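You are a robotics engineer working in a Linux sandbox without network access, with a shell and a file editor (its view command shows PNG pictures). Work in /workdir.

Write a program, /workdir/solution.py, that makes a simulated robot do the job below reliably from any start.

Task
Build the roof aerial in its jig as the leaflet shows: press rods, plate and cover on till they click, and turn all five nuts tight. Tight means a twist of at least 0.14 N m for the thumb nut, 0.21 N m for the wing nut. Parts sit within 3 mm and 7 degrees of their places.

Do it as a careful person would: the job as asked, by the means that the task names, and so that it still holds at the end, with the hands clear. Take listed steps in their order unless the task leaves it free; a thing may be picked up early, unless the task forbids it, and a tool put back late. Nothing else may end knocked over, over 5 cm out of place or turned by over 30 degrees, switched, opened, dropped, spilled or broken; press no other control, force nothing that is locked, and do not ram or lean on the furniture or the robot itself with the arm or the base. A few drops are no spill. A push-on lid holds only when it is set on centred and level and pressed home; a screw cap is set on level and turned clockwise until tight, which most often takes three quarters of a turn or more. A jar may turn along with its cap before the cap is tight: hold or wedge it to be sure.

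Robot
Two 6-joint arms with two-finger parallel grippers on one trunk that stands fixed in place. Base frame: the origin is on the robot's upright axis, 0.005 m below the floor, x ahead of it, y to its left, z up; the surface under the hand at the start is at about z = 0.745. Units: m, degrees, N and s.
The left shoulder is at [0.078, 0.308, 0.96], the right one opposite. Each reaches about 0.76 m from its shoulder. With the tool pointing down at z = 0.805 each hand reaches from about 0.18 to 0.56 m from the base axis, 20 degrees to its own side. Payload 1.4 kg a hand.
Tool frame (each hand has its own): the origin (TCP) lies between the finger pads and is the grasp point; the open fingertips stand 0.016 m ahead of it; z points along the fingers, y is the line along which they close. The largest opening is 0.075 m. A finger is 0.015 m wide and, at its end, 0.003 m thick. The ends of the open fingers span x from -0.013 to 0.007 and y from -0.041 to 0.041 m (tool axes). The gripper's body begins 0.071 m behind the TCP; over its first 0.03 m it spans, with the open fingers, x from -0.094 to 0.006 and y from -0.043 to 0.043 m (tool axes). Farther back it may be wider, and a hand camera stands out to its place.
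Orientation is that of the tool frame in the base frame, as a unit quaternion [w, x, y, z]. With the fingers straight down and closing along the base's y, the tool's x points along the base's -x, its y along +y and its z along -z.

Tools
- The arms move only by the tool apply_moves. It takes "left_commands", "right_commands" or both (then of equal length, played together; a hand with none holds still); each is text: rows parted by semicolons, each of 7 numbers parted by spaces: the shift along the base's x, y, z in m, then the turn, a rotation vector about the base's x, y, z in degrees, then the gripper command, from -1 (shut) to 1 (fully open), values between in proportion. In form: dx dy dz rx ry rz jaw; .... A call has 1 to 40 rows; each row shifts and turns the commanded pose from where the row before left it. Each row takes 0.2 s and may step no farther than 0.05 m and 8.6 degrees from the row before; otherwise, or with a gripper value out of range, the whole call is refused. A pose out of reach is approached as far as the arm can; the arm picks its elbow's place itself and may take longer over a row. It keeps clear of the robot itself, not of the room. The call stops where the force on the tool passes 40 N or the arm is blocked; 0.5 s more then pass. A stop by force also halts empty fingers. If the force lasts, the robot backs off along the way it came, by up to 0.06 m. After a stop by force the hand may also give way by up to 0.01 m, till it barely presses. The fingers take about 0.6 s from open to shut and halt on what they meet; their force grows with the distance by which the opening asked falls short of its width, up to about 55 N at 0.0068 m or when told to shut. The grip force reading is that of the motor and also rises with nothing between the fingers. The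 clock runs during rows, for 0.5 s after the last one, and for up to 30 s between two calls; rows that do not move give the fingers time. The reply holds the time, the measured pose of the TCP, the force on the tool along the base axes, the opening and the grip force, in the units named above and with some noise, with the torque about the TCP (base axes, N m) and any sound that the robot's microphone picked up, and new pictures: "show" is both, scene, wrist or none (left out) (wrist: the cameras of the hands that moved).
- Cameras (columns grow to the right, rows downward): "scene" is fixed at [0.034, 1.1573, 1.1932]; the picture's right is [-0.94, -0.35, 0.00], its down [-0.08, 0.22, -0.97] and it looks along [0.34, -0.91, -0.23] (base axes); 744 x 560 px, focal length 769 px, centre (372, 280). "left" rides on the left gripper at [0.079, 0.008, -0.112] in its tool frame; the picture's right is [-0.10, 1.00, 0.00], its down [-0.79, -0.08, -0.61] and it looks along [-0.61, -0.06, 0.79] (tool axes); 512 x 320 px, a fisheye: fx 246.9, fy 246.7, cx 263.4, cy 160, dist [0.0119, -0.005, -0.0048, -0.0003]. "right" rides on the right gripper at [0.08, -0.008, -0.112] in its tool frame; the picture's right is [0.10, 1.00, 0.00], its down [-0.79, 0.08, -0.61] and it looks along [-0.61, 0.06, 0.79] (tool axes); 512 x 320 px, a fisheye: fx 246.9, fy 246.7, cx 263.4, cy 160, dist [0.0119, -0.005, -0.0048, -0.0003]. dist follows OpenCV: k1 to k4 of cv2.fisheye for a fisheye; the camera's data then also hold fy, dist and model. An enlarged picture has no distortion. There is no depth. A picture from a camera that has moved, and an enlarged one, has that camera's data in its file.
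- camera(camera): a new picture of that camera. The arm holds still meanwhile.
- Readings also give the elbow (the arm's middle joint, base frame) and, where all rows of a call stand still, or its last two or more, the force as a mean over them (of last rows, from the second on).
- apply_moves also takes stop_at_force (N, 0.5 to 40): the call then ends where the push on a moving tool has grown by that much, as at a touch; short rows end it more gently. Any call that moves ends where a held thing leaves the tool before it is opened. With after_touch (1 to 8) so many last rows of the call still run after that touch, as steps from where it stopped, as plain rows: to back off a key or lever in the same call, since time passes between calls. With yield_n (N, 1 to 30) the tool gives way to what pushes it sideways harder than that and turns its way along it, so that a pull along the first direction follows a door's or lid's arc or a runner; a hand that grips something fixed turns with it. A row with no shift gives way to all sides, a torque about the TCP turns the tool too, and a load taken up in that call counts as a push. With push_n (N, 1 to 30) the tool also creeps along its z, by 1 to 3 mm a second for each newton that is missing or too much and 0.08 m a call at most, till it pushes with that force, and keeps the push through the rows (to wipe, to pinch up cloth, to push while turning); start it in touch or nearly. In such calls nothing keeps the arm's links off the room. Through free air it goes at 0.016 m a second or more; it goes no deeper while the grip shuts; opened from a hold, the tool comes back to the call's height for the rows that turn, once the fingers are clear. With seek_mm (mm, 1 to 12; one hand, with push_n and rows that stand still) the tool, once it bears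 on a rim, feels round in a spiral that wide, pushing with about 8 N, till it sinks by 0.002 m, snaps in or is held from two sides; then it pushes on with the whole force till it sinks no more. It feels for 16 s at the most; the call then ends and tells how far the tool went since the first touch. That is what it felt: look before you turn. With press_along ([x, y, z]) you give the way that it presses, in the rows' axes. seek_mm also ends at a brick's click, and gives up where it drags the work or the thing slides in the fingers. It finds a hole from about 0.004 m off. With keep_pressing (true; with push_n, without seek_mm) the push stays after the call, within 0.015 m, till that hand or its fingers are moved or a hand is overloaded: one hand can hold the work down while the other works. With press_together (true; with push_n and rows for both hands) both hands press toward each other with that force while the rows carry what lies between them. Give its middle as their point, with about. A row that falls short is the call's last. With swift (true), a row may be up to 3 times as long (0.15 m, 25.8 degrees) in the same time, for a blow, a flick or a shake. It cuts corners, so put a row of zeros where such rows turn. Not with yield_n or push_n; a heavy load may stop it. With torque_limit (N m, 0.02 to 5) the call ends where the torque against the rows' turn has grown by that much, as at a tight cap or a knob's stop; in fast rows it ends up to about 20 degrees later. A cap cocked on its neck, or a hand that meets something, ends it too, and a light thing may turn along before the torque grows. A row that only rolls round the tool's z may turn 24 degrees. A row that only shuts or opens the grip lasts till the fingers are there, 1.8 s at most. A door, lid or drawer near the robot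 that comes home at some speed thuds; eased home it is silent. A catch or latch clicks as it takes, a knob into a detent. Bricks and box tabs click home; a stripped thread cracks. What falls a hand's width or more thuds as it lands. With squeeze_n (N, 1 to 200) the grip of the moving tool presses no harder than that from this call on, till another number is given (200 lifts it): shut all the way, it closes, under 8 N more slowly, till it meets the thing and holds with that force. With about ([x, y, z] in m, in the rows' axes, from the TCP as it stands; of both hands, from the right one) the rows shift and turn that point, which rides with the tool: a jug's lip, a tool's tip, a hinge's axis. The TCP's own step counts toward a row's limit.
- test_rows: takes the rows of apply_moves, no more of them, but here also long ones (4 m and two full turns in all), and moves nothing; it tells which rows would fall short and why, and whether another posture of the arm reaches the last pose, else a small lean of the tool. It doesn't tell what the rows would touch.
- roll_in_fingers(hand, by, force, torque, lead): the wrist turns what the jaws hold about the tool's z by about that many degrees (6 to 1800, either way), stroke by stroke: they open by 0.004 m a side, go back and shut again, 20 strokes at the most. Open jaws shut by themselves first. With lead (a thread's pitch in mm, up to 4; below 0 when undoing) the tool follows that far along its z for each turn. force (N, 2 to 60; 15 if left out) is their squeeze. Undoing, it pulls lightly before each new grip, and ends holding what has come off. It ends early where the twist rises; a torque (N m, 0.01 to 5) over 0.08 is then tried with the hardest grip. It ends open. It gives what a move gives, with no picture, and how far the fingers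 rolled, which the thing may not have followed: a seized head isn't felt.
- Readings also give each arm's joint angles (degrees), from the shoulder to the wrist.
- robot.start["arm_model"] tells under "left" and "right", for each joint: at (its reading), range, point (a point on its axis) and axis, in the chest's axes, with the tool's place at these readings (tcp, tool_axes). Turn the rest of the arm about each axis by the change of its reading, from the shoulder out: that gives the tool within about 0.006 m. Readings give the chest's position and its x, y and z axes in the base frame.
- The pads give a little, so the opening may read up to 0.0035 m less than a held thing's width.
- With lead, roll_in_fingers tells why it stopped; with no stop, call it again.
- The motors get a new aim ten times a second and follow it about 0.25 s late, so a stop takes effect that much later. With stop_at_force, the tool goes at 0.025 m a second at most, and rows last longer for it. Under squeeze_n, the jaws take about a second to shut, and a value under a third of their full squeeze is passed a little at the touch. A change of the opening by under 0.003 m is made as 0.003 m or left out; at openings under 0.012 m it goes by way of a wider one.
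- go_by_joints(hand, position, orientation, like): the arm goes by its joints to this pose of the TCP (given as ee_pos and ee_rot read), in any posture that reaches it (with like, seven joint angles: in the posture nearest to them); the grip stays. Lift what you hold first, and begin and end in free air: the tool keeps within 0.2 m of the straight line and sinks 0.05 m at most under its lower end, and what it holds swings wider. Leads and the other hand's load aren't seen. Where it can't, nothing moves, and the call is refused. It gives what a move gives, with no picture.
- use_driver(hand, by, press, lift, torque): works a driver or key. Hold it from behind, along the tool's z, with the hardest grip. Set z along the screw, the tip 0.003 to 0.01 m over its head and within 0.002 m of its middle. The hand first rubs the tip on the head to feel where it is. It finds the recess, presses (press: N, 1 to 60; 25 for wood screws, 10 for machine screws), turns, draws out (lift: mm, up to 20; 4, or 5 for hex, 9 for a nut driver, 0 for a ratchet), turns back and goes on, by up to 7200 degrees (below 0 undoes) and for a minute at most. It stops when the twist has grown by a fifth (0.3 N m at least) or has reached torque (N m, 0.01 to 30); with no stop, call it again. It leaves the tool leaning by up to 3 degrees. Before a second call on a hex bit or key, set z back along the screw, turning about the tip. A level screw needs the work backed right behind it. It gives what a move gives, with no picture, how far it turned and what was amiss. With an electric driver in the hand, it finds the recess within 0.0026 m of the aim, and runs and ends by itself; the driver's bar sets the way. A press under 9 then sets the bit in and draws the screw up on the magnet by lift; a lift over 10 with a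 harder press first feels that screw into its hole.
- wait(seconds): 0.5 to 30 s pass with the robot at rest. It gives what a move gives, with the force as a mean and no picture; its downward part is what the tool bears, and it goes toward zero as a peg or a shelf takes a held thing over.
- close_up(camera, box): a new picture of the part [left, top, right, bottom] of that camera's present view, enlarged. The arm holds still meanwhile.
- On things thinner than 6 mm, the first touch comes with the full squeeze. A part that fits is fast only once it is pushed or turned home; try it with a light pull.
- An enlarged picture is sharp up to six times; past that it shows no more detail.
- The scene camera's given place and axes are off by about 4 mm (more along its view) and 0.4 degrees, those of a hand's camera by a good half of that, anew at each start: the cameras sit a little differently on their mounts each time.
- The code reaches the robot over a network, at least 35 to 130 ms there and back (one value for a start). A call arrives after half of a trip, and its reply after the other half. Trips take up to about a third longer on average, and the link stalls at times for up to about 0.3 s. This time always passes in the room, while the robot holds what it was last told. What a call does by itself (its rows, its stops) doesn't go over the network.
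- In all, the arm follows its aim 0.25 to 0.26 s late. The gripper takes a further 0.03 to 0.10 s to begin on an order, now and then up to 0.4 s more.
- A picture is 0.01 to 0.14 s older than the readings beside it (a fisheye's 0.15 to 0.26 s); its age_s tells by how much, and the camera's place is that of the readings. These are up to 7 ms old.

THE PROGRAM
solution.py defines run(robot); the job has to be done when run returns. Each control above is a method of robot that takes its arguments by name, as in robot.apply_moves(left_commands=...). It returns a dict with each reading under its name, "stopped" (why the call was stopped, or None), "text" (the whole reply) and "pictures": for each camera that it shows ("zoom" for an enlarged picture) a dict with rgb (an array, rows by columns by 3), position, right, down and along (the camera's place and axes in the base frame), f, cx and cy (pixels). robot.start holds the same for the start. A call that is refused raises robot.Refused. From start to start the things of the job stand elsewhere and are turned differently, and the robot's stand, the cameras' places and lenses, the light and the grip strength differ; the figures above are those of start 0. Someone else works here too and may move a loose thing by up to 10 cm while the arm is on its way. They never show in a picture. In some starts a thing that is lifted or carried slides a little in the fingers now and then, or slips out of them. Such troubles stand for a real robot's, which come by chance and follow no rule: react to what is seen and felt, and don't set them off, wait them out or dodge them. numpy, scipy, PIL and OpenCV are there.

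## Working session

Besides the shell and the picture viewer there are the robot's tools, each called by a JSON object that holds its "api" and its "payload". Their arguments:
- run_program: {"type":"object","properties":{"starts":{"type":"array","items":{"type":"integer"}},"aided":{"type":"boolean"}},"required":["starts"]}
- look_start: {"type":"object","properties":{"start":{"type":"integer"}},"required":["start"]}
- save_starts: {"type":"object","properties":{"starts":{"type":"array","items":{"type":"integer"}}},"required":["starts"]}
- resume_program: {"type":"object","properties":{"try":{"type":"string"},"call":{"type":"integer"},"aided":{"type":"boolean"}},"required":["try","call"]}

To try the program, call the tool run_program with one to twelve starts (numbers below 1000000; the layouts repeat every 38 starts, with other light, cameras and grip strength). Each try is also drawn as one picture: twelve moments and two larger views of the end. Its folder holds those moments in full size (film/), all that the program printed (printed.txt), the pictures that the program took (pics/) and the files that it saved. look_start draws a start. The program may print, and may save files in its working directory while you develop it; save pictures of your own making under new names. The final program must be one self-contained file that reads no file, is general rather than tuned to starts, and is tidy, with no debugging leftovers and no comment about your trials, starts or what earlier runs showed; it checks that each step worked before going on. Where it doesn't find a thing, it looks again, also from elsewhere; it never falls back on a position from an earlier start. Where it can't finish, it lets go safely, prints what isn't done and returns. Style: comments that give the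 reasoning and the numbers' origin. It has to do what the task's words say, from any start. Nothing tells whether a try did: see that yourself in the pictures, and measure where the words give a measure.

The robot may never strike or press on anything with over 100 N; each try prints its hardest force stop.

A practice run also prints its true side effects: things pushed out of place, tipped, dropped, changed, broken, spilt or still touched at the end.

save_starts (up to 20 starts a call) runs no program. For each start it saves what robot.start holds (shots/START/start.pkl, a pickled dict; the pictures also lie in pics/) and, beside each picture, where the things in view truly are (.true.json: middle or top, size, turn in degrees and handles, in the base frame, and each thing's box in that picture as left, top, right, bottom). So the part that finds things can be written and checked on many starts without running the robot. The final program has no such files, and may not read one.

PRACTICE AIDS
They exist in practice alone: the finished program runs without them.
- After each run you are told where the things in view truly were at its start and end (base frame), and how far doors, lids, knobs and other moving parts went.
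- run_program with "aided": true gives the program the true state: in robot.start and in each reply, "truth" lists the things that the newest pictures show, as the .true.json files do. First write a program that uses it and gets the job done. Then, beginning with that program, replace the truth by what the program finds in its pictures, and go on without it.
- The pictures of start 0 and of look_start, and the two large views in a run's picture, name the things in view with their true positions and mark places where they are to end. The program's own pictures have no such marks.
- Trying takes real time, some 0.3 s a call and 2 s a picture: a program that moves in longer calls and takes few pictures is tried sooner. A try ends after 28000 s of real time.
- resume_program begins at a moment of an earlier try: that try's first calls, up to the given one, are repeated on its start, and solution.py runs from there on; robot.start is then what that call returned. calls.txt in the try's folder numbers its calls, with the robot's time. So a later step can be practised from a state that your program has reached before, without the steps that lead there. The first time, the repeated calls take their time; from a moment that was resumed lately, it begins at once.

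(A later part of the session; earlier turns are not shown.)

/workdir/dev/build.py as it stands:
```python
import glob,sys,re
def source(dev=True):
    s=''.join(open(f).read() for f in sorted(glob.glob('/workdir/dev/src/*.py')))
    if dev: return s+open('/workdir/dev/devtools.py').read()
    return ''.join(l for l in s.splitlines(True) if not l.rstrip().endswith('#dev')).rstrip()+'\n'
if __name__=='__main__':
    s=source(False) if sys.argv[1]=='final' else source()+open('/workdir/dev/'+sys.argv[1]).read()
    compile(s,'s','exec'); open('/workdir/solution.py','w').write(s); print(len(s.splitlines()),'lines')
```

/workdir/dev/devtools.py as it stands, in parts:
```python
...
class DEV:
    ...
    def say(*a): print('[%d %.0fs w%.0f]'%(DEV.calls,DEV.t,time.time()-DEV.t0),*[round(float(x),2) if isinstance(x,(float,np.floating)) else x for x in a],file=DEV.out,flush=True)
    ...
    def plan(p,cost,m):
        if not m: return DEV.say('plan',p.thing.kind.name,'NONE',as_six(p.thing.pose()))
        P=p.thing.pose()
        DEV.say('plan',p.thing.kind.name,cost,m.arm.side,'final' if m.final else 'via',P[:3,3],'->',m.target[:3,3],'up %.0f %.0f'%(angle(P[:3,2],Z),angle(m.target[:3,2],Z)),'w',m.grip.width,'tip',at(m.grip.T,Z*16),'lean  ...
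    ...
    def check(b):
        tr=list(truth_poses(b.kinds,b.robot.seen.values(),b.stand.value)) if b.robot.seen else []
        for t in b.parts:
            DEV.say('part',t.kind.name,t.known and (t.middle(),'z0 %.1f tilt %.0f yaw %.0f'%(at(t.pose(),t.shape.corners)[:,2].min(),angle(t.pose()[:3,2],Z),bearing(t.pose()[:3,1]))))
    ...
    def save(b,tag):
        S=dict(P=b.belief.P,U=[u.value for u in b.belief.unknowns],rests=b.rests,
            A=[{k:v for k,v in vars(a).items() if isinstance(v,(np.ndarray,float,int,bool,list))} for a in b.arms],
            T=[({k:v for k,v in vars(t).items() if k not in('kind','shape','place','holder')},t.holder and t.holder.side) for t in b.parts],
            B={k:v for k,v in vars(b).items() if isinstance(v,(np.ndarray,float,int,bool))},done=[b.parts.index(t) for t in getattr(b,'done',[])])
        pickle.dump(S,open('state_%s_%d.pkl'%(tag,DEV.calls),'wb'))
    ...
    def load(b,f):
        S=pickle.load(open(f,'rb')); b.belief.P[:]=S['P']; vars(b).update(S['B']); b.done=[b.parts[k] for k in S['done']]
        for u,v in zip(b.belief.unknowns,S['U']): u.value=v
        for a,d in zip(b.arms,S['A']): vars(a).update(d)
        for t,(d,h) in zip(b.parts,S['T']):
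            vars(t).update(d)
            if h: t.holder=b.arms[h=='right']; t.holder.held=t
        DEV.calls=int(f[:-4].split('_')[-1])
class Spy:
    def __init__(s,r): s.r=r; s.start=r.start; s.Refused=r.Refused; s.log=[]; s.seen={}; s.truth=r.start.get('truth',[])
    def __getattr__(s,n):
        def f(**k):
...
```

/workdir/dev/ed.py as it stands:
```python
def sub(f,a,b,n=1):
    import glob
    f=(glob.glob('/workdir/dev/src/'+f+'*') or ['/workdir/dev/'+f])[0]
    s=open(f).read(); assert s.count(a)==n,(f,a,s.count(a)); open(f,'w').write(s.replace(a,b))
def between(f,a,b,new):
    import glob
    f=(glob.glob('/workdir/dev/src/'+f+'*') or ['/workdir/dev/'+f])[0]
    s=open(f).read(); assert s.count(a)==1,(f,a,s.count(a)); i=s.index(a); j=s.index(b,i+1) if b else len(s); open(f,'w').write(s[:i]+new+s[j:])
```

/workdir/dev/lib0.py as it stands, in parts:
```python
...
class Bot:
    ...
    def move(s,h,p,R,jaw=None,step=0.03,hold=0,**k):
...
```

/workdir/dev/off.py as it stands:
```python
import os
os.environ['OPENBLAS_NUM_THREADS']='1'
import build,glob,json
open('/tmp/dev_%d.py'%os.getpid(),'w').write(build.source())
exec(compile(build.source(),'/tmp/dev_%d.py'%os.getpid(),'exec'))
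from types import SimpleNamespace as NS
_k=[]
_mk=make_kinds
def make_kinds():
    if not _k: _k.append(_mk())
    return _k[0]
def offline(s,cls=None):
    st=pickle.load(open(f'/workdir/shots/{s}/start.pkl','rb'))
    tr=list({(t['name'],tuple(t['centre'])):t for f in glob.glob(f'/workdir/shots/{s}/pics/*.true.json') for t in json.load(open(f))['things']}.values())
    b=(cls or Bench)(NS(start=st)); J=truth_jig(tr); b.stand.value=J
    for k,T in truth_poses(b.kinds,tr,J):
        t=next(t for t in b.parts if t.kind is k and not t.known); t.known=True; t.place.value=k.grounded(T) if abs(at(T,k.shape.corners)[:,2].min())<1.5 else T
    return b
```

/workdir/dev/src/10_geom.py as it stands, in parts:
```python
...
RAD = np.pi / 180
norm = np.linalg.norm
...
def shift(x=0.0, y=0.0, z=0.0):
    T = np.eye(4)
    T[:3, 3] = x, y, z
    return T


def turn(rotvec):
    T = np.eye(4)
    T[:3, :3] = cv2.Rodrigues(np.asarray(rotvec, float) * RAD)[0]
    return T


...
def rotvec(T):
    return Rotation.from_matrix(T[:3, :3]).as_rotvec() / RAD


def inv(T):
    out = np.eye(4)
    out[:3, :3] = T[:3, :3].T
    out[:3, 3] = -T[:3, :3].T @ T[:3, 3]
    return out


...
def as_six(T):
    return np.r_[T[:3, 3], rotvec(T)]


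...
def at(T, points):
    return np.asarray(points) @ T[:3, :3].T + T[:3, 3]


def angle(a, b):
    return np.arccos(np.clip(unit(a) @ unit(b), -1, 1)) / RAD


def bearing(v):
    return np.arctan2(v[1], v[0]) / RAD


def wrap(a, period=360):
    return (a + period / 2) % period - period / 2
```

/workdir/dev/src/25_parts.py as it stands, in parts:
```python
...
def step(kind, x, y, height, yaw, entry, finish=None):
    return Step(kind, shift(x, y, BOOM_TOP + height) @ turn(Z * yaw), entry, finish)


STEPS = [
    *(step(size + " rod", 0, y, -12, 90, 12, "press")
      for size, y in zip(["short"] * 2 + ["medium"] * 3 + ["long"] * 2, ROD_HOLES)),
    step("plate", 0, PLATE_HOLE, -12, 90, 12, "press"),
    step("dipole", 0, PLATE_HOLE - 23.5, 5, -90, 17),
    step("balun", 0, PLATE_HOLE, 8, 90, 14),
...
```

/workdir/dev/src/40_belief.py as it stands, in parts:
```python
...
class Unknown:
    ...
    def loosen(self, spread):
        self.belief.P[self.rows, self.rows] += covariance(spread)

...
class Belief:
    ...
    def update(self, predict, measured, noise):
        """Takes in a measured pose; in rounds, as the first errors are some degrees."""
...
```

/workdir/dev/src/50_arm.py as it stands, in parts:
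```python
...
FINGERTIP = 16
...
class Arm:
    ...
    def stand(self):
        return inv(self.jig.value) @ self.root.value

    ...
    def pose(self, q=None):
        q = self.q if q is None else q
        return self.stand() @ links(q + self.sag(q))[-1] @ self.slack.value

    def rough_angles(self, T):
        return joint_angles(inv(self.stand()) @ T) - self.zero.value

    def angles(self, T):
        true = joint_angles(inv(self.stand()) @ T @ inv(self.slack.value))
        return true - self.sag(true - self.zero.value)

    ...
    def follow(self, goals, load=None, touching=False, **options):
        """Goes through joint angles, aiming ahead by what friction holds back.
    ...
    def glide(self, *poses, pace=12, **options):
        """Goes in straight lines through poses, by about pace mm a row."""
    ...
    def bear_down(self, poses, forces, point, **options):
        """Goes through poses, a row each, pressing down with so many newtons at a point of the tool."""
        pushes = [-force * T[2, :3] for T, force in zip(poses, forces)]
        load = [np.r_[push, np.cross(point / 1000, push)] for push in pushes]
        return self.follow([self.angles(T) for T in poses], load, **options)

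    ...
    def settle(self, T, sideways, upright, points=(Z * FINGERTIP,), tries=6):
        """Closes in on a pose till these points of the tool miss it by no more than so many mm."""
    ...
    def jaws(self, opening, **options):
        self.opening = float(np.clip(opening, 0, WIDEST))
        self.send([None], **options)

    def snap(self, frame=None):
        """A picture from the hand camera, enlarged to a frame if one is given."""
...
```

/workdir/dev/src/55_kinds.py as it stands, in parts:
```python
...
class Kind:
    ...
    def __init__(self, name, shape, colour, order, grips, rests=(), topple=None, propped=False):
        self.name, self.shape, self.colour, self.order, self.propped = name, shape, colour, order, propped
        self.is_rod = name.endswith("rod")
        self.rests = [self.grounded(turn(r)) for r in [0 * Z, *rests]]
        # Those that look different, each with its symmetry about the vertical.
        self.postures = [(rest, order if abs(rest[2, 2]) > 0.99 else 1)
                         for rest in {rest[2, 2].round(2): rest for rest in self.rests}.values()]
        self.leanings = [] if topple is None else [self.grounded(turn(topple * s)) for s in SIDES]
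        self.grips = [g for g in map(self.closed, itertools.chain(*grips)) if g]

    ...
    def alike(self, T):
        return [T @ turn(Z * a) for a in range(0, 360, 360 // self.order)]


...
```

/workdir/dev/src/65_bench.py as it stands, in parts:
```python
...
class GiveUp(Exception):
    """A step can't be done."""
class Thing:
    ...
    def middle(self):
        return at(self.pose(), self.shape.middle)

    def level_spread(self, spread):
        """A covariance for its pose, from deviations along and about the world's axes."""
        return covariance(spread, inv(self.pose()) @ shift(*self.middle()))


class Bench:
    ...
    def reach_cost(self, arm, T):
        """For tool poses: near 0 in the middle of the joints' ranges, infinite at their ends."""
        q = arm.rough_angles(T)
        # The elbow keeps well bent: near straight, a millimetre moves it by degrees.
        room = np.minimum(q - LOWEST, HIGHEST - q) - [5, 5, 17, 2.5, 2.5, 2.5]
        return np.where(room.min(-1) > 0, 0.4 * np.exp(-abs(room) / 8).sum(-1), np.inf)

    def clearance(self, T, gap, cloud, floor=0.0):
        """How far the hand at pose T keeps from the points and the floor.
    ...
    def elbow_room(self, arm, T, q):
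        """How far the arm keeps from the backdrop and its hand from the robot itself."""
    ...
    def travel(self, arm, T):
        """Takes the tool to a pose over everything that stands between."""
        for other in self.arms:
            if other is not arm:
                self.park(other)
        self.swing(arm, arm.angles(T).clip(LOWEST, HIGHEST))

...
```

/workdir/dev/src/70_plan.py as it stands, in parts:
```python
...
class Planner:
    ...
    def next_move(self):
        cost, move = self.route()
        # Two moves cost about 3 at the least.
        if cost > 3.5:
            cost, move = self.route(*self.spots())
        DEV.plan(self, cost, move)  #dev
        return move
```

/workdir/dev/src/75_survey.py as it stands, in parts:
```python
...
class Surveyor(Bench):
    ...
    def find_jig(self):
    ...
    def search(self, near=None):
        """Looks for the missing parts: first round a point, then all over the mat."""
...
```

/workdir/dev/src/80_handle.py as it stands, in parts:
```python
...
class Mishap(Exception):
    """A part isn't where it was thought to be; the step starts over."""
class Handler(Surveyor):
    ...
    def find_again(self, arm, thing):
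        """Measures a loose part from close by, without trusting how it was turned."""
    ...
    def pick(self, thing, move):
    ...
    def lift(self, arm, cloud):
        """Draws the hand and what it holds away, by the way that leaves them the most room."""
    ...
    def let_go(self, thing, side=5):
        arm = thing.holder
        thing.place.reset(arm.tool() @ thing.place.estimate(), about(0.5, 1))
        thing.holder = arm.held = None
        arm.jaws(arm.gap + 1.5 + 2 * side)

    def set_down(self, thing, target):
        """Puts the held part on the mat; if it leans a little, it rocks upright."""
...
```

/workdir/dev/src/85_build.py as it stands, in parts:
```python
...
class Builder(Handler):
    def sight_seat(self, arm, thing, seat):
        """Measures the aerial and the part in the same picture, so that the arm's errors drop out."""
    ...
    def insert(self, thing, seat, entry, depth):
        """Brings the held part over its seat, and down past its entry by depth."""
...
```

{"api": "resume_program", "payload": {"try": "015_start45", "call": 73, "aided": true}}

```text
start 45: the program ran to its end; ended at 102 s after 0 calls; force stops 0; side effects: none; picture: runs/019_start45/film.png
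truly, at the start (base frame, m): dipole loop middle [0.518, -0.409, 0.761], turned -83.0 degrees; balun board middle [0.582, 0.185, 0.762], turned 7.0 degrees; reflector grid middle [0.527, -0.488, 0.803], turned 97.0 degrees; nylon washer middle [0.416, -0.233, 0.757], turned -83.0 degrees; mast saddle middle [0.582, -0.274, 0.752], turned -83.0 degrees; mast strap middle [0.644, -0.266, 0.764], turned -83.0 degrees; short director rod middle [0.342, 0.333, 0.758], turned -83.0 degrees; short director rod middle [0.52, 0.278, 0.758], turned -83.0 degrees; medium director rod middle [0.526, 0.391, 0.753], turned -85.0 degrees; medium director rod middle [0.516, 0.316, 0.758], turned -83.0 degrees; medium director rod middle [0.327, 0.395, 0.753], turned 104.0 degrees; long director rod middle [0.347, 0.295, 0.758], turned -83.0 degrees; long director rod middle [0.645, 0.293, 0.753], turned 158.0 degrees; terminal plate middle [0.328, 0.167, 0.762], turned 116.0 degrees; thumb nut middle [0.554, -0.011, 0.753], turned -20.0 degrees; terminal cover middle [0.356, 0.019, 0.76], turned 155.0 degrees
truly, at the end (base frame, m): dipole loop middle [0.518, -0.409, 0.761], turned -83.0 degrees; balun board middle [0.582, 0.185, 0.762], turned 7.0 degrees; reflector grid middle [0.527, -0.488, 0.803], turned 97.0 degrees; nylon washer middle [0.416, -0.233, 0.757], turned -83.0 degrees; mast saddle middle [0.582, -0.274, 0.752], turned -83.0 degrees; mast strap middle [0.644, -0.266, 0.764], turned -83.0 degrees; short director rod middle [0.342, 0.333, 0.758], turned -83.0 degrees; short director rod middle [0.52, 0.278, 0.758], turned -83.0 degrees; medium director rod middle [0.526, 0.391, 0.753], turned -85.0 degrees; medium director rod middle [0.516, 0.316, 0.758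], turned -83.0 degrees; medium director rod middle [0.327, 0.395, 0.753], turned 104.0 degrees; long director rod middle [0.347, 0.295, 0.758], turned -83.0 degrees; long director rod middle [0.645, 0.293, 0.753], turned 158.0 degrees; terminal plate middle [0.328, 0.167, 0.762], turned 116.0 degrees; thumb nut middle [0.554, -0.011, 0.753], turned -20.0 degrees; thumb nut middle [0.505, -0.006, 0.753], turned 55.0 degrees
```

```bash
cd /workdir/dev; cat >> src/85_build.py <<'EOF'
    def misfit(self, thing, seat):
        """How far (mm, degrees) a part is from its seat; a nut or washer may be turned anyhow."""
        P = thing.pose()
        turned = (angle(P[:3, 2], Z) if thing.kind.is_round
                  else min(norm(rotvec(inv(S) @ P)) for S in thing.kind.alike(seat)))
        return norm(thing.middle() - at(seat, thing.shape.middle)), turned

    def withdraw(self, arm, thing, seat):
        """Takes the hand off a part on the aerial, and measures how that sits."""
        if thing.holder:
            self.let_go(thing)
        self.lift(arm, self.cloud())
        thing.place.loosen(thing.level_spread([0.7, 0.7, 3, 2, 2, 2]))
        if not self.sight_seat(arm, thing, seat):
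            self.find_again(arm, thing)
        DEV.rel("end", thing, seat)  #dev

    def latched(self):
        return [sound for sound in self.heard if sound in ("snap", "click", "pop")][-1:] in (["snap"], ["click"])

    def press(self, thing):
        """Presses on the middle of a part with the shut fingers, harder and harder till it clicks."""
        top = at(thing.pose(), Z * thing.shape.boxes[0, 1, 2])
        cloud, options = self.cloud(), []
        cloud = cloud[(cloud[:, 2] > top[2] + 3) | (norm(cloud - top, axis=1) > 25)]
        # The hand leans a little, so that it is known which corner of the fingertips bears.
        for arm, yaw, lean in itertools.product(self.arms, range(0, 360, 15), (-30, -18, -8, 8, 18, 30)):
            corner = np.array([6.5 if lean < 0 else -5, 0, FINGERTIP])
            T = shift(*top) @ turn(Z * yaw) @ turn(Y * (180 + lean)) @ shift(*-corner)
            options.append((self.reach_cost(arm, T) + self.reach_cost(arm, shift(0, 0, 30) @ T)
                            + (lean / 40) ** 2, arm, T, corner))
        for cost, arm, T, corner in sorted(options, key=lambda option: option[0]):
            if np.isfinite(cost) and min(self.clearance(T, 0, cloud), self.elbow_room(arm, T, arm.rough_angles(T))) > 3:
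                break
        else:
            raise GiveUp("no finger reaches it")
        arm.opening = 0
        self.travel(arm, shift(0, 0, 16) @ T)
        self.sight_seat(arm, thing, thing.pose())
        arm.glide(shift(0, 0, 5) @ T)
        arm.settle(shift(0, 0, 5) @ T, 1.2, 3, [corner], tries=3)
        arm.glide(T, touching=True)
        arm.bear_down([shift(0, 0, -2) @ T] * 2, [2, 4], corner)
        T = arm.pose()
        # Push fits take up to about 25 N; a call stops by itself at 40 N.
        for force in range(10, 38, 3):
            if not arm.bear_down([T], [force], corner) or self.latched():
                break
        DEV.say("   pressed", force, self.heard, at(arm.pose(), corner) - top, arm.reply[arm.side + "_wrist_force"])  #dev
        if not arm.adrift:
            arm.bear_down([T] * 3, [force * 0.6, force * 0.3, 0], corner)
        arm.glide(shift(0, 0, 10) @ T, touching=True)
        return arm

EOF
cat > src/90_job.py <<'EOF'

# ----------------------------------------------------------------------------
# The job
# ----------------------------------------------------------------------------

class Job(Builder):
    def loose(self, step):
        return [t for t in self.parts if t.kind.name == step.kind and t.known and not t.fitted]

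    def seats(self, step):
        """The poses in which the hand may let go of a step's part."""
        kind = self.kinds[step.kind]
        seat = shift(0, 0, step.entry if step.finish == "screw" else 2) @ step.seat
        return [seat @ turn(Z * a) for a in range(0, 360, 15)] if kind.is_round else kind.alike(seat)

    def fetch(self, step):
        """Gets a part for the step into a grip that can seat it; returns it and its seat."""
        things, seats = self.loose(step), self.seats(step)
        for _ in range(6):
            (_, move), thing = min(((Planner(self, t, seats).next_move(), t) for t in things), key=lambda plan: plan[0][0])
            if not move:
                raise GiveUp("no grip reaches the " + step.kind)
            things = [thing]
            if not thing.holder:
                self.pick(thing, move)
            if move.final:
                return thing, min(seats, key=lambda S: norm(rotvec(inv(move.target @ move.grip.T) @ S @ inv(thing.place.value))))
            self.set_down(thing, move.target)
        raise Mishap("it doesn't come to lie handily")

    def do_step(self, step):
        thing, seat = self.fetch(step)
        if step.finish == "screw":
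            DEV.save(self, "n")  #dev
            return
        arm, seat = thing.holder, shift(0, 0, -2) @ seat
        self.heard.clear()
        self.insert(thing, seat, step.entry, step.entry - 1.5)
        self.withdraw(arm, thing, seat)
        if step.finish == "press":
            self.withdraw(self.press(thing), thing, seat)
        thing.fitted = True
        DEV.say("DONE", step.kind, self.misfit(thing, seat))  #dev
        DEV.save(self, "r")  #dev

EOF
cat > /tmp/e.py <<'EOF'
import sys; sys.path.insert(0,'/workdir/dev')
from ed import *
sub('55_','''        self.is_rod = name.endswith("rod")\n''','''        self.is_rod, self.is_round = name.endswith("rod"), name.endswith(("nut", "washer"))\n''')
sub('70_','''#dev\n        return move\n''','''#dev\n        return cost, move\n''')
sub('devtools.py',"isinstance(v,(np.ndarray,float,int,bool,list))","isinstance(v,(np.ndarray,float,int,bool))")
EOF
python3 /tmp/e.py
cat > r4.py <<'EOF'
def test(b):
    b.find_jig(); b.search(); DEV.check(b); DEV.save(b,'s')
    for st in (STEPS[15:18] if bearing(b.stand.value[:3,0])>5 else STEPS[7:11]):
        for k in range(3):
            try: b.do_step(st); break
            except Mishap as e: DEV.say('MISHAP',e); b.search()
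def run(robot):
    DEV.out=open('out.txt','w')
    import traceback
    try: test(Job(Spy(robot)))
    except Exception: DEV.say(traceback.format_exc())
EOF
python3 build.py r4.py; python3 - <<'EOF'
import os; os.chdir('/workdir/dev')
import sys; sys.path.insert(0,'.')
from off import *
for s in list(range(20))+[45]: print(s,as_six(offline(s).stand.value)[[0,1,2,5]],end='; ')
EOF
```

```text
2092 lines
0 [ 486.5 -135.1  757.    -3.6]; 1 [468.5 -61.9 749.    5.4]; 2 [471.9 -43.6 758.   -2. ]; 3 [385.6  64.6 761.   -0.1]; 4 [ 364.3 -112.2  746.    -3.9]; 5 [ 385.4 -104.7  746.    -5.1]; 6 [529.3 -78.7 742.    5. ]; 7 [358.7  68.  760.    7.1]; 8 [ 521.3 -101.5  747.    -6.4]; 9 [443.9  20.5 746.    1.4]; 10 [414.5 -84.1 759.    3.6]; 11 [397.9  -3.9 759.   -3. ]; 12 [432.7  83.8 746.    3.9]; 13 [405.7 -82.5 745.   -1.6]; 14 [378.3  81.4 761.    2.1]; 15 [509.   23.6 762.   -0.5]; 16 [406.5 -32.4 754.    6.1]; 17 [388.9 -95.4 755.   -0.8]; 18 [520.6  13.9 751.   -3.8]; 19 [476.5   6.1 752.    5.4]; 45 [476.3 -68.9 745.    7. ]; 
```

{"api": "run_program", "payload": {"starts": [45,10], "aided": true}}

```text
start 45: the program ran to its end; ended at 169 s after 120 calls; force stops 0; side effects: none; picture: runs/020_start45/film.png
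truly, at the start (base frame, m): dipole loop middle [0.518, -0.409, 0.761], turned -83.0 degrees; balun board middle [0.582, 0.185, 0.762], turned 7.0 degrees; reflector grid middle [0.527, -0.488, 0.803], turned 97.0 degrees; nylon washer middle [0.416, -0.233, 0.757], turned -83.0 degrees; mast saddle middle [0.582, -0.274, 0.752], turned -83.0 degrees; mast strap middle [0.644, -0.266, 0.764], turned -83.0 degrees; short director rod middle [0.342, 0.333, 0.758], turned -83.0 degrees; short director rod middle [0.52, 0.278, 0.758], turned -83.0 degrees; medium director rod middle [0.526, 0.391, 0.753], turned -85.0 degrees; medium director rod middle [0.516, 0.316, 0.758], turned -83.0 degrees; medium director rod middle [0.327, 0.395, 0.753], turned 104.0 degrees; long director rod middle [0.347, 0.295, 0.758], turned -83.0 degrees; long director rod middle [0.645, 0.293, 0.753], turned 158.0 degrees; terminal plate middle [0.328, 0.167, 0.762], turned 116.0 degrees; thumb nut middle [0.554, -0.011, 0.753], turned -20.0 degrees; terminal cover middle [0.356, 0.019, 0.76], turned 155.0 degrees
truly, at the end (base frame, m): dipole loop middle [0.518, -0.409, 0.761], turned -83.0 degrees; balun board middle [0.582, 0.185, 0.762], turned 7.0 degrees; reflector grid middle [0.527, -0.488, 0.803], turned 97.0 degrees; nylon washer middle [0.416, -0.233, 0.757], turned -83.0 degrees; mast saddle middle [0.504, -0.298, 0.798], turned 97.0 degrees; mast strap middle [0.503, -0.297, 0.814], turned -83.0 degrees; short director rod middle [0.342, 0.333, 0.758], turned -83.0 degrees; short director rod middle [0.52, 0.278, 0.758], turned -83.0 degrees; medium director rod middle [0.526, 0.391, 0.753], turned -85.0 degrees; medium director rod middle [0.516, 0.316, 0.758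], turned -83.0 degrees; medium director rod middle [0.327, 0.395, 0.753], turned 104.0 degrees; long director rod middle [0.347, 0.295, 0.758], turned -83.0 degrees; long director rod middle [0.645, 0.293, 0.753], turned 158.0 degrees; terminal plate middle [0.328, 0.167, 0.762], turned 116.0 degrees; thumb nut middle [0.554, -0.011, 0.753], turned -20.0 degrees; thumb nut middle [0.505, -0.006, 0.753], turned 55.0 degrees

start 10: the program ran to its end; ended at 224 s after 167 calls; force stops 0; side effects: ae thumb1 is still touched; picture: runs/020_start10/film.png
truly, at the start (base frame, m): dipole loop middle [0.436, -0.426, 0.775], turned -87.0 degrees; balun board middle [0.535, 0.163, 0.776], turned 3.0 degrees; reflector grid middle [0.44, -0.505, 0.817], turned 93.0 degrees; nylon washer middle [0.344, -0.244, 0.771], turned -87.0 degrees; mast saddle middle [0.636, -0.374, 0.766], turned -107.0 degrees; mast strap middle [0.57, -0.291, 0.778], turned -87.0 degrees; short director rod middle [0.305, 0.325, 0.772], turned -87.0 degrees; short director rod middle [0.479, 0.26, 0.772], turned -87.0 degrees; medium director rod middle [0.309, 0.249, 0.772], turned -87.0 degrees; medium director rod middle [0.477, 0.298, 0.772], turned -87.0 degrees; medium director rod middle [0.254, 0.413, 0.758], turned 66.0 degrees; long director rod middle [0.307, 0.287, 0.772], turned -87.0 degrees; long director rod middle [0.457, 0.419, 0.761], turned 93.0 degrees; terminal plate middle [0.29, 0.13, 0.776], turned 51.0 degrees; thumb nut middle [0.356, -0.072, 0.767], turned 95.0 degrees; thumb nut middle [0.318, -0.086, 0.767], turned -138.0 degrees
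truly, at the end (base frame, m): dipole loop middle [0.416, -0.112, 0.814], turned -87.0 degrees; balun board middle [0.415, -0.089, 0.82], turned -87.0 degrees; reflector grid middle [0.44, -0.505, 0.817], turned 93.0 degrees; nylon washer middle [0.344, -0.244, 0.771], turned -87.0 degrees; mast saddle middle [0.636, -0.374, 0.766], turned -107.0 degrees; mast strap middle [0.57, -0.291, 0.778], turned -87.0 degrees; short director rod middle [0.305, 0.325, 0.772], turned -87.0 degrees; short director rod middle [0.479, 0.26, 0.772], turned -87.0 degrees; medium director rod middle [0.309, 0.249, 0.772], turned -87.0 degrees; medium director rod middle [0.477, 0.298, 0.772], turned -87.0 degrees; medium director rod middle [0.254, 0.413, 0.758], turned 66.0 degrees; long director rod middle [0.307, 0.287, 0.772], turned -87.0 degrees; long director rod middle [0.457, 0.419, 0.761], turned 93.0 degrees; terminal plate middle [0.415, -0.09, 0.81], turned 94.0 degrees; thumb nut middle [0.356, -0.072, 0.767], turned 95.0 degrees; thumb nut middle [0.323, -0.078, 0.806], turned -138.0 degrees
```

```bash
cd /workdir/runs; cat > ../dev/v.sh <<'EOF'
#!/bin/bash
# v.sh RUN [extra exclude]: condensed log
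grep -v "blob\|  fit \|swing\|\] part \|fingers \(left\|right\)\|rough jig\|   lift${2:+\\|$2}" /workdir/runs/$1/out.txt | sed 's/ M \[[^]]*\]//; s/  */ /g' | cut -c1-200
EOF
chmod +x ../dev/v.sh; ../dev/v.sh 020_start45; ../dev/v.sh 020_start10
```

```text
[73 89s w136] plan wing nut 1.07 right final [-137.6 -270.4 0. ] -> [ 0. -142.1 65. ] up 0 0 w 32.6 tip [ 0. 0. 10.] lean 0 0
[73 89s w137] plan wing nut 3.73 right via [-162.1 -116.3 6.7] -> [-70. 0. 2.3] up 88 20 w 32.6 tip [ 0. 3.5 12. ] lean 28 40
[73 89s w137] plan wing nut 4.53 left via [-127.5 -61.4 6.8] -> [-110. -60. 2.3] up 88 20 w 32.6 tip [ 0. 3.5 12. ] lean 28 40
[76 104s w144] settle 0 [0.3 0.1 0.6]
[77 106s w145] settle 0 [-0.5 0.5 0.2]
[78 107s w146] gap 31.7 32.6 54.4
[80 109s w148] plan saddle 1.3 right final [ 79.3 -214.3 -0. ] -> [ 0. -228.1 48. ] up 0 0 w 24.0 tip [16. 0. 3.] lean 0 0
[83 118s w156] settle 0 [1. 0.3 1. ]
[84 120s w157] settle 0 [-0.1 0.2 0.2]
[85 120s w158] gap 23.3 24.0 55.1
[90 131s w171] hover [-0.8 -0.1 35.4 -0. 0.1 0.1] F [-1.0, 0.1, 0.1] gap 23.3
[91 132s w173] low [-0.1 0.4 30.9 -0.1 -0. 0.2] F [1.4, -0.7, 0.0] gap 23.3
[92 132s w173] seen [-0.3 -0.3 30.7 0.1 0. 0.2] F [1.4, -0.7, 0.0] gap 23.3
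[92 132s w173] settle 0 [-0.3 -0.3 0.7]
[93 134s w176] sink 22 [-0.6 -1.1 20.9 -0.3 0.2 0. ] F [0.0, -1.0, 0.6] gap 23.3
[94 136s w180] sink 2 [-0.9 -1. -0. -0.3 0.2 0. ] F [-1.2, 0.2, 0.5] gap 23.3
[95 136s w182] seen [-0.8 -1.2 0.3 -0.3 0.3 0.1] F [-1.2, 0.2, 0.5] gap 23.3
[98 140s w186] end [-1.3 -1.1 0.6 0.2 0.2 0.1]
[98 140s w186] DONE saddle (np.float64(1.7349380585185101), np.float64(0.330878945488964))
[98 140s w186] plan strap 1.99 right final [ 140.6 -214.5 9.8] -> [ 0. -228.1 62. ] up 1 0 w 25.61 tip [ 0. -2. 5.3] lean 17 16
[101 148s w192] settle 0 [2.9 0.1 0.6]
[105 153s w194] settle 2 [2. 0.2 0.6]
[106 154s w196] gap 24.8 25.61 54.6
[111 160s w204] hover [ 0.9 0.6 23.6 0.2 -0.1 0. ] F [-1.8, 0.7, -0.9] gap 24.8
[112 161s w205] low [ 1.7 0.2 17.5 0.1 -0.1 -0. ] F [2.5, 1.0, -0.5] gap 24.8
[113 161s w207] seen [ 1.3 -0.2 17.2 0. -0.2 0. ] F [2.5, 1.0, -0.5] gap 24.8
[114 162s w208] settle 1 [-0.2 0.2 -0. ]
[115 164s w212] sink 8 [-1.4 0.8 5.8 0.2 0.5 0.1] F [1.4, -1.7, 0.2] gap 24.8
[116 165s w217] sink 2 [-0.8 0.5 1. 0.1 0.2 0.1] F [-0.5, 0.0, 0.4] gap 24.8
[117 165s w218] seen [-1. 0. 0.7 0.2 0.1 0.1] F [-0.5, 0.0, 0.4] gap 24.8
[120 169s w223] end [-1. -0.2 0.2 -0.1 -1.4 -0.1]
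[120 169s w223] DONE strap (np.float64(1.2033426088278727), np.float64(1.4441837424142003))
[78 101s w156] plan plate 1.23 right final [-112.5 223. -0. ] -> [ 0. -4.1 36. ] up 0 0 w 50.0 tip [-0. 0. 13.] lean 0 0
[81 114s w163] settle 0 [-1. -0.3 0. ]
[85 118s w166] settle 2 [0.3 0.9 3.4]
[86 120s w168] gap 48.8 50.0 50.2
[91 127s w177] hover [-2.7 -1.9 19.6 -0.4 0.5 -0.2] F [-0.1, 0.5, -1.1] gap 48.8
[92 128s w178] low [-0.4 -0.6 15.9 -0.2 0.1 -0.3] F [0.3, -0.8, -0.9] gap 48.8
[93 128s w179] seen [ 0.4 -0.7 16.1 -0.2 0.1 -0.5] F [0.3, -0.8, -0.9] gap 48.8
[95 130s w181] settle 2 [-0.3 -0.2 0.1]
[96 132s w183] sink 6 [ 1.1 0.4 6.9 0.1 -0.2 0.1] F [-0.2, -0.1, -0.9] gap 48.8
[97 133s w186] sink 2 [ 0.5 0. 1.4 0. -0.1 0.1] F [-0.5, 0.6, 0.5] gap 48.8
[98 133s w187] seen [ 0.5 0. 1.2 -0. -0.1 -0. ] F [-0.5, 0.6, 0.5] gap 48.8
[101 136s w191] end [ 0.5 -0. 0.3 -0.4 0.2 -0.1]
[104 140s w194] settle 0 [0.6 0.5 1.8]
[112 146s w212] !! apply_moves ['heard: snap']
[112 146s w212] pressed 25 ['snap'] [-1.4 -0.4 -2.3] [0.4, -0.1, 23.4]
[116 151s w220] end [ 0.5 0.1 -0.9 -0.3 0.2 -0.2]
[116 151s w220] DONE plate (np.float64(1.103095922402822), np.float64(0.36695716964844066))
[116 151s w220] plan dipole 1.04 right final [ 2. -341.7 8.9] -> [ 0. -27.6 53. ] up 1 0 w 52.93 tip [ -0.2 -56. 0.5] lean 1 0
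[119 157s w225] settle 0 [-0.6 0.1 1.5]
[120 158s w226] settle 0 [-0.4 0.2 0.3]
[121 160s w227] gap 52.6 52.93 49.8
[126 167s w236] hover [-1.1 0.8 24.2 0.3 0.3 0.2] F [0.0, 0.5, 0.5] gap 52.6
[127 168s w237] low [-0.1 1. 21.2 0.3 -0.1 0.2] F [1.2, 0.4, -0.1] gap 52.6
[128 168s w238] seen [-0.1 0.6 21. 0.4 0. 0.1] F [1.2, 0.4, -0.1] gap 52.6
[131 172s w242] settle 2 [-0.6 -0.1 1.5]
[132 173s w245] sink 11 [-1. 0. 10.2 0.1 0.2 0. ] F [-0.4, 0.1, -0.4] gap 52.6
[133 175s w249] sink 2 [-0.8 0. 1.4 0. 0.3 -0. ] F [0.0, 0.3, 0.3] gap 52.6
[134 175s w250] seen [-0.6 -0.2 1.5 0.2 0.2 -0.2] F [0.0, 0.3, 0.3] gap 52.6
[137 178s w255] end [-0.7 -0.2 -0.4 0.5 -0.1 -0.2]
[137 178s w255] DONE dipole (np.float64(0.7785760620570163), np.float64(0.5580042169024974))
[137 178s w255] plan balun 1.95 left final [133.2 240.8 9. ] -> [ 0. -4.1 56. ] up 0 0 w 11.4 tip [0.7 0. 7.1] lean 20 20
[141 186s w261] settle 0 [-0.6 0.2 0.2]
[142 188s w262] settle 0 [0.4 0.6 0.9]
[143 189s w264] gap 10.8 11.4 50.4
[148 196s w275] hover [-0.4 0.7 16. 0.5 0.3 -0.2] F [2.6, -2.3, -0.2] gap 10.8
[149 197s w276] low [-0.2 0.4 14.3 0.1 -0. 0. ] F [0.4, 0.1, 0.5] gap 10.8
[150 197s w278] seen [-0. 0.7 14. 0.1 0.1 -0.2] F [0.4, 0.1, 0.5] gap 10.8
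[153 201s w284] settle 2 [ 0.6 0.3 -3.3]
[154 202s w289] sink 8 [-0.2 0.8 4.9 0.1 -0.1 -0.2] F [-0.3, -0.5, 0.1] gap 10.8
[155 204s w294] sink 2 [ 0.1 0.3 0.5 0.1 -0.1 0.1] F [0.5, -0.1, 2.5] gap 10.8
[156 204s w295] seen [ 0.1 0. 0.6 -0.1 0.1 -0.1] F [0.5, -0.1, 2.5] gap 10.8
[159 207s w302] end [ 0.3 0. 0.5 -0.6 0.7 -0.8]
[159 207s w302] DONE balun (np.float64(0.6698492758075749), np.float64(1.2081881963753456))
[159 207s w303] plan thumb nut 1.27 right final [-97.5 5.6 0. ] -> [21. -4.1 68. ] up 0 0 w 22.4 tip [ 0. -0.8 7.1] lean 10 10
[159 207s w303] plan thumb nut 1.51 right final [-58.7 16.7 0. ] -> [21. -4.1 68. ] up 0 0 w 22.34 tip [ 0.4 -0.7 7.1] lean 10 10
[163 219s w312] settle 0 [0. 0.1 0.9]
[164 221s w313] settle 0 [-0.3 0.1 0.6]
[165 222s w315] gap 20.5 22.4 49.9
```

View /workdir/runs/020_start10/film.png

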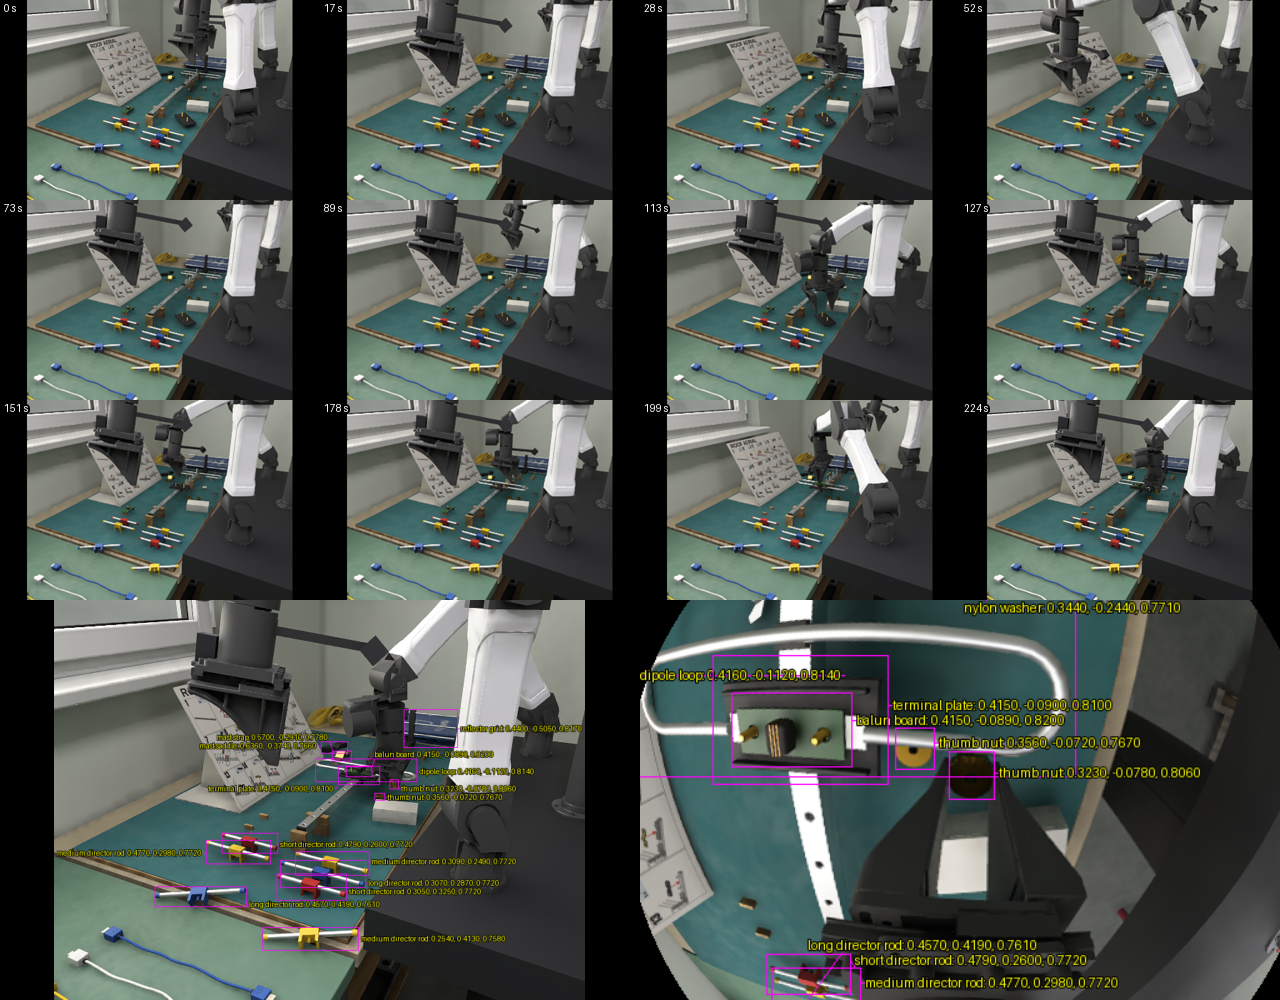

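```bash
cd /workdir/dev; ls ../runs/020_start10/*.pkl ../runs/020_start45/*.pkl; cat > r5.py <<'EOF'
def test(b):
    DEV.load(b,'/workdir/runs/020_start10/state_n_167.pkl'); np.set_printoptions(precision=2)
    st=STEPS[10]; a=b.arms[1]; t=a.held
    H=inv(t.place.value)
    tool=lambda yaw,h: shift(0,0,h)@st.seat@turn(Z*yaw)@H
    q5={y:a.rough_angles(tool(y,11))[5] for y in range(0,360,5)}
    y0=min(q5,key=lambda y:abs(q5[y]-100)); DEV.say('y0',y0,q5[y0],q5[(y0-20)%360])
    if q5[(y0-20)%360]>q5[y0]: y0=min(q5,key=lambda y:abs(q5[y]+100))
    b.insert(t,st.seat@turn(Z*y0),st.entry,3); H=inv(t.place.value); pt=t.place.value[:3,3].copy()
    def rel(s):
        P=a.pose()@inv(H); DEV.say('    ',s,P[:3,3]-st.seat[:3,3],'yaw',wrap(bearing(P[:3,0])-y0),'tilt',P[:2,2]/RAD,'F',a.reply[a.side+'_wrist_force'],'M',a.reply[a.side+'_ft_torque'],'gap',a.gap); return P[2,3]-st.seat[2,3]
    b.sight_seat(a,t,st.seat); h=rel('seen'); DEV.save(b,'in')
    for stroke in range(8):
        for y in range(0,180,60 if stroke else 30):
            ys=np.arange(y,y+(60 if stroke else 30),7.5)+7.5
            a.bear_down([tool(y0-v,h-.5) for v in ys],[3]*len(ys),pt); h=rel('turn %d'%ys[-1])
        a.jaws(32); rel('open')
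        a.follow([a.angles(tool(y0-v,h)) for v in np.arange(172.5,-1,-7.5)]); rel('back')
        a.snap([200,100,340,240])
        a.jaws(0); h=rel('shut')
    DEV.save(b,'e')
def run(robot):
    DEV.out=open('out.txt','w')
    import traceback
    try: test(Job(Spy(robot)))
    except Exception: DEV.say(traceback.format_exc())
EOF
python3 build.py r5.py
```

```text
../runs/020_start10/state_n_167.pkl
../runs/020_start10/state_r_116.pkl
../runs/020_start10/state_r_137.pkl
../runs/020_start10/state_r_159.pkl
../runs/020_start10/state_s_78.pkl
../runs/020_start45/state_n_80.pkl
../runs/020_start45/state_r_120.pkl
../runs/020_start45/state_r_98.pkl
../runs/020_start45/state_s_73.pkl
2107 lines
```

{"api": "resume_program", "payload": {"try": "020_start10", "call": 167, "aided": true}}

```text
start 10: the program ran to its end; ended at 224 s after 0 calls; force stops 0; side effects: ae thumb1 is still touched; picture: runs/021_start10/film.png
truly, at the start (base frame, m): dipole loop middle [0.436, -0.426, 0.775], turned -87.0 degrees; balun board middle [0.535, 0.163, 0.776], turned 3.0 degrees; reflector grid middle [0.44, -0.505, 0.817], turned 93.0 degrees; nylon washer middle [0.344, -0.244, 0.771], turned -87.0 degrees; mast saddle middle [0.636, -0.374, 0.766], turned -107.0 degrees; mast strap middle [0.57, -0.291, 0.778], turned -87.0 degrees; short director rod middle [0.305, 0.325, 0.772], turned -87.0 degrees; short director rod middle [0.479, 0.26, 0.772], turned -87.0 degrees; medium director rod middle [0.309, 0.249, 0.772], turned -87.0 degrees; medium director rod middle [0.477, 0.298, 0.772], turned -87.0 degrees; medium director rod middle [0.254, 0.413, 0.758], turned 66.0 degrees; long director rod middle [0.307, 0.287, 0.772], turned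 -87.0 degrees; long director rod middle [0.457, 0.419, 0.761], turned 93.0 degrees; terminal plate middle [0.29, 0.13, 0.776], turned 51.0 degrees; thumb nut middle [0.356, -0.072, 0.767], turned 95.0 degrees; thumb nut middle [0.318, -0.086, 0.767], turned -138.0 degrees
truly, at the end (base frame, m): dipole loop middle [0.416, -0.112, 0.814], turned -87.0 degrees; balun board middle [0.415, -0.089, 0.82], turned -87.0 degrees; reflector grid middle [0.44, -0.505, 0.817], turned 93.0 degrees; nylon washer middle [0.344, -0.244, 0.771], turned -87.0 degrees; mast saddle middle [0.636, -0.374, 0.766], turned -107.0 degrees; mast strap middle [0.57, -0.291, 0.778], turned -87.0 degrees; short director rod middle [0.305, 0.325, 0.772], turned -87.0 degrees; short director rod middle [0.479, 0.26, 0.772], turned -87.0 degrees; medium director rod middle [0.309, 0.249, 0.772], turned -87.0 degrees; medium director rod middle [0.477, 0.298, 0.772], turned -87.0 degrees; medium director rod middle [0.254, 0.413, 0.758], turned 66.0 degrees; long director rod middle [0.307, 0.287, 0.772], turned -87.0 degrees; long director rod middle [0.457, 0.419, 0.761], turned 93.0 degrees; terminal plate middle [0.415, -0.09, 0.81], turned 94.0 degrees; thumb nut middle [0.356, -0.072, 0.767], turned 95.0 degrees; thumb nut middle [0.323, -0.078, 0.806], turned -138.0 degrees
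```

```bash
cd /workdir/runs; grep -v "swing" 021_start10/out.txt | sed 's/  */ /g' | cut -c1-200
```

```text
[0 0s w208] Traceback (most recent call last):
 File "solution.py", line 2106, in run
 try: test(Job(Spy(robot)))
 ~~~^^^^^^^^^^^^
 File "solution.py", line 1157, in __init__
 self.fisheye = Lens(robot.start["pictures"]["left"])
 ~~~~~~~~~~~~~~~~~~~~~~~^^^^^^^^
KeyError: 'left'
```

```bash
cd /workdir/dev; python3 - <<'EOF'
import sys; sys.path.insert(0,'/workdir/dev')
from ed import *
sub('devtools.py',"s.truth=r.start.get('truth',[])\n","""s.truth=r.start.get('truth',[]); s.fix()
    def fix(s):
        if 'scene' not in s.start.get('pictures',{}):
            f='/workdir/shots/%s/start.pkl'%os.getcwd().split('start')[-1]
            old=pickle.load(open(f if os.path.exists(f) else '/workdir/shots/0/start.pkl','rb'))
            s.start={**old,**s.start,'pictures':old['pictures']}
""")
sub('devtools.py',"S=dict(P=b.belief.P,","S=dict(L=vars(b.fisheye),P=b.belief.P,")
sub('devtools.py',"b.belief.P[:]=S['P'];","b.belief.P[:]=S['P']; vars(b.fisheye).update(S.get('L',{}));")
EOF
python3 build.py r5.py
```

```text
2112 lines
```

{"api": "resume_program", "payload": {"try": "020_start10", "call": 167, "aided": true}}

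```text
start 10: the program ran to its end; ended at 354 s after 67 calls; force stops 0; side effects: ae plate is still touched; picture: runs/022_start10/film.png
truly, at the start (base frame, m): dipole loop middle [0.436, -0.426, 0.775], turned -87.0 degrees; balun board middle [0.535, 0.163, 0.776], turned 3.0 degrees; reflector grid middle [0.44, -0.505, 0.817], turned 93.0 degrees; nylon washer middle [0.344, -0.244, 0.771], turned -87.0 degrees; mast saddle middle [0.636, -0.374, 0.766], turned -107.0 degrees; mast strap middle [0.57, -0.291, 0.778], turned -87.0 degrees; short director rod middle [0.305, 0.325, 0.772], turned -87.0 degrees; short director rod middle [0.479, 0.26, 0.772], turned -87.0 degrees; medium director rod middle [0.309, 0.249, 0.772], turned -87.0 degrees; medium director rod middle [0.477, 0.298, 0.772], turned -87.0 degrees; medium director rod middle [0.254, 0.413, 0.758], turned 66.0 degrees; long director rod middle [0.307, 0.287, 0.772], turned -87.0 degrees; long director rod middle [0.457, 0.419, 0.761], turned 93.0 degrees; terminal plate middle [0.29, 0.13, 0.776], turned 51.0 degrees; thumb nut middle [0.356, -0.072, 0.767], turned 95.0 degrees; thumb nut middle [0.318, -0.086, 0.767], turned -138.0 degrees
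truly, at the end (base frame, m): dipole loop middle [0.419, -0.113, 0.815], turned -86.0 degrees; balun board middle [0.418, -0.091, 0.821], turned -86.0 degrees; reflector grid middle [0.441, -0.506, 0.817], turned 93.0 degrees; nylon washer middle [0.344, -0.245, 0.771], turned -87.0 degrees; mast saddle middle [0.636, -0.374, 0.766], turned -107.0 degrees; mast strap middle [0.57, -0.291, 0.778], turned -87.0 degrees; short director rod middle [0.305, 0.325, 0.772], turned -87.0 degrees; short director rod middle [0.479, 0.259, 0.772], turned -87.0 degrees; medium director rod middle [0.309, 0.249, 0.772], turned -87.0 degrees; medium director rod middle [0.477, 0.297, 0.772], turned -87.0 degrees; medium director rod middle [0.254, 0.413, 0.758], turned 66.0 degrees; long director rod middle [0.307, 0.287, 0.772], turned -87.0 degrees; long director rod middle [0.457, 0.42, 0.761], turned 93.0 degrees; terminal plate middle [0.416, -0.091, 0.811], turned 93.0 degrees; thumb nut middle [0.356, -0.073, 0.767], turned 95.0 degrees; thumb nut middle [0.439, -0.09, 0.827], turned 162.0 degrees
```

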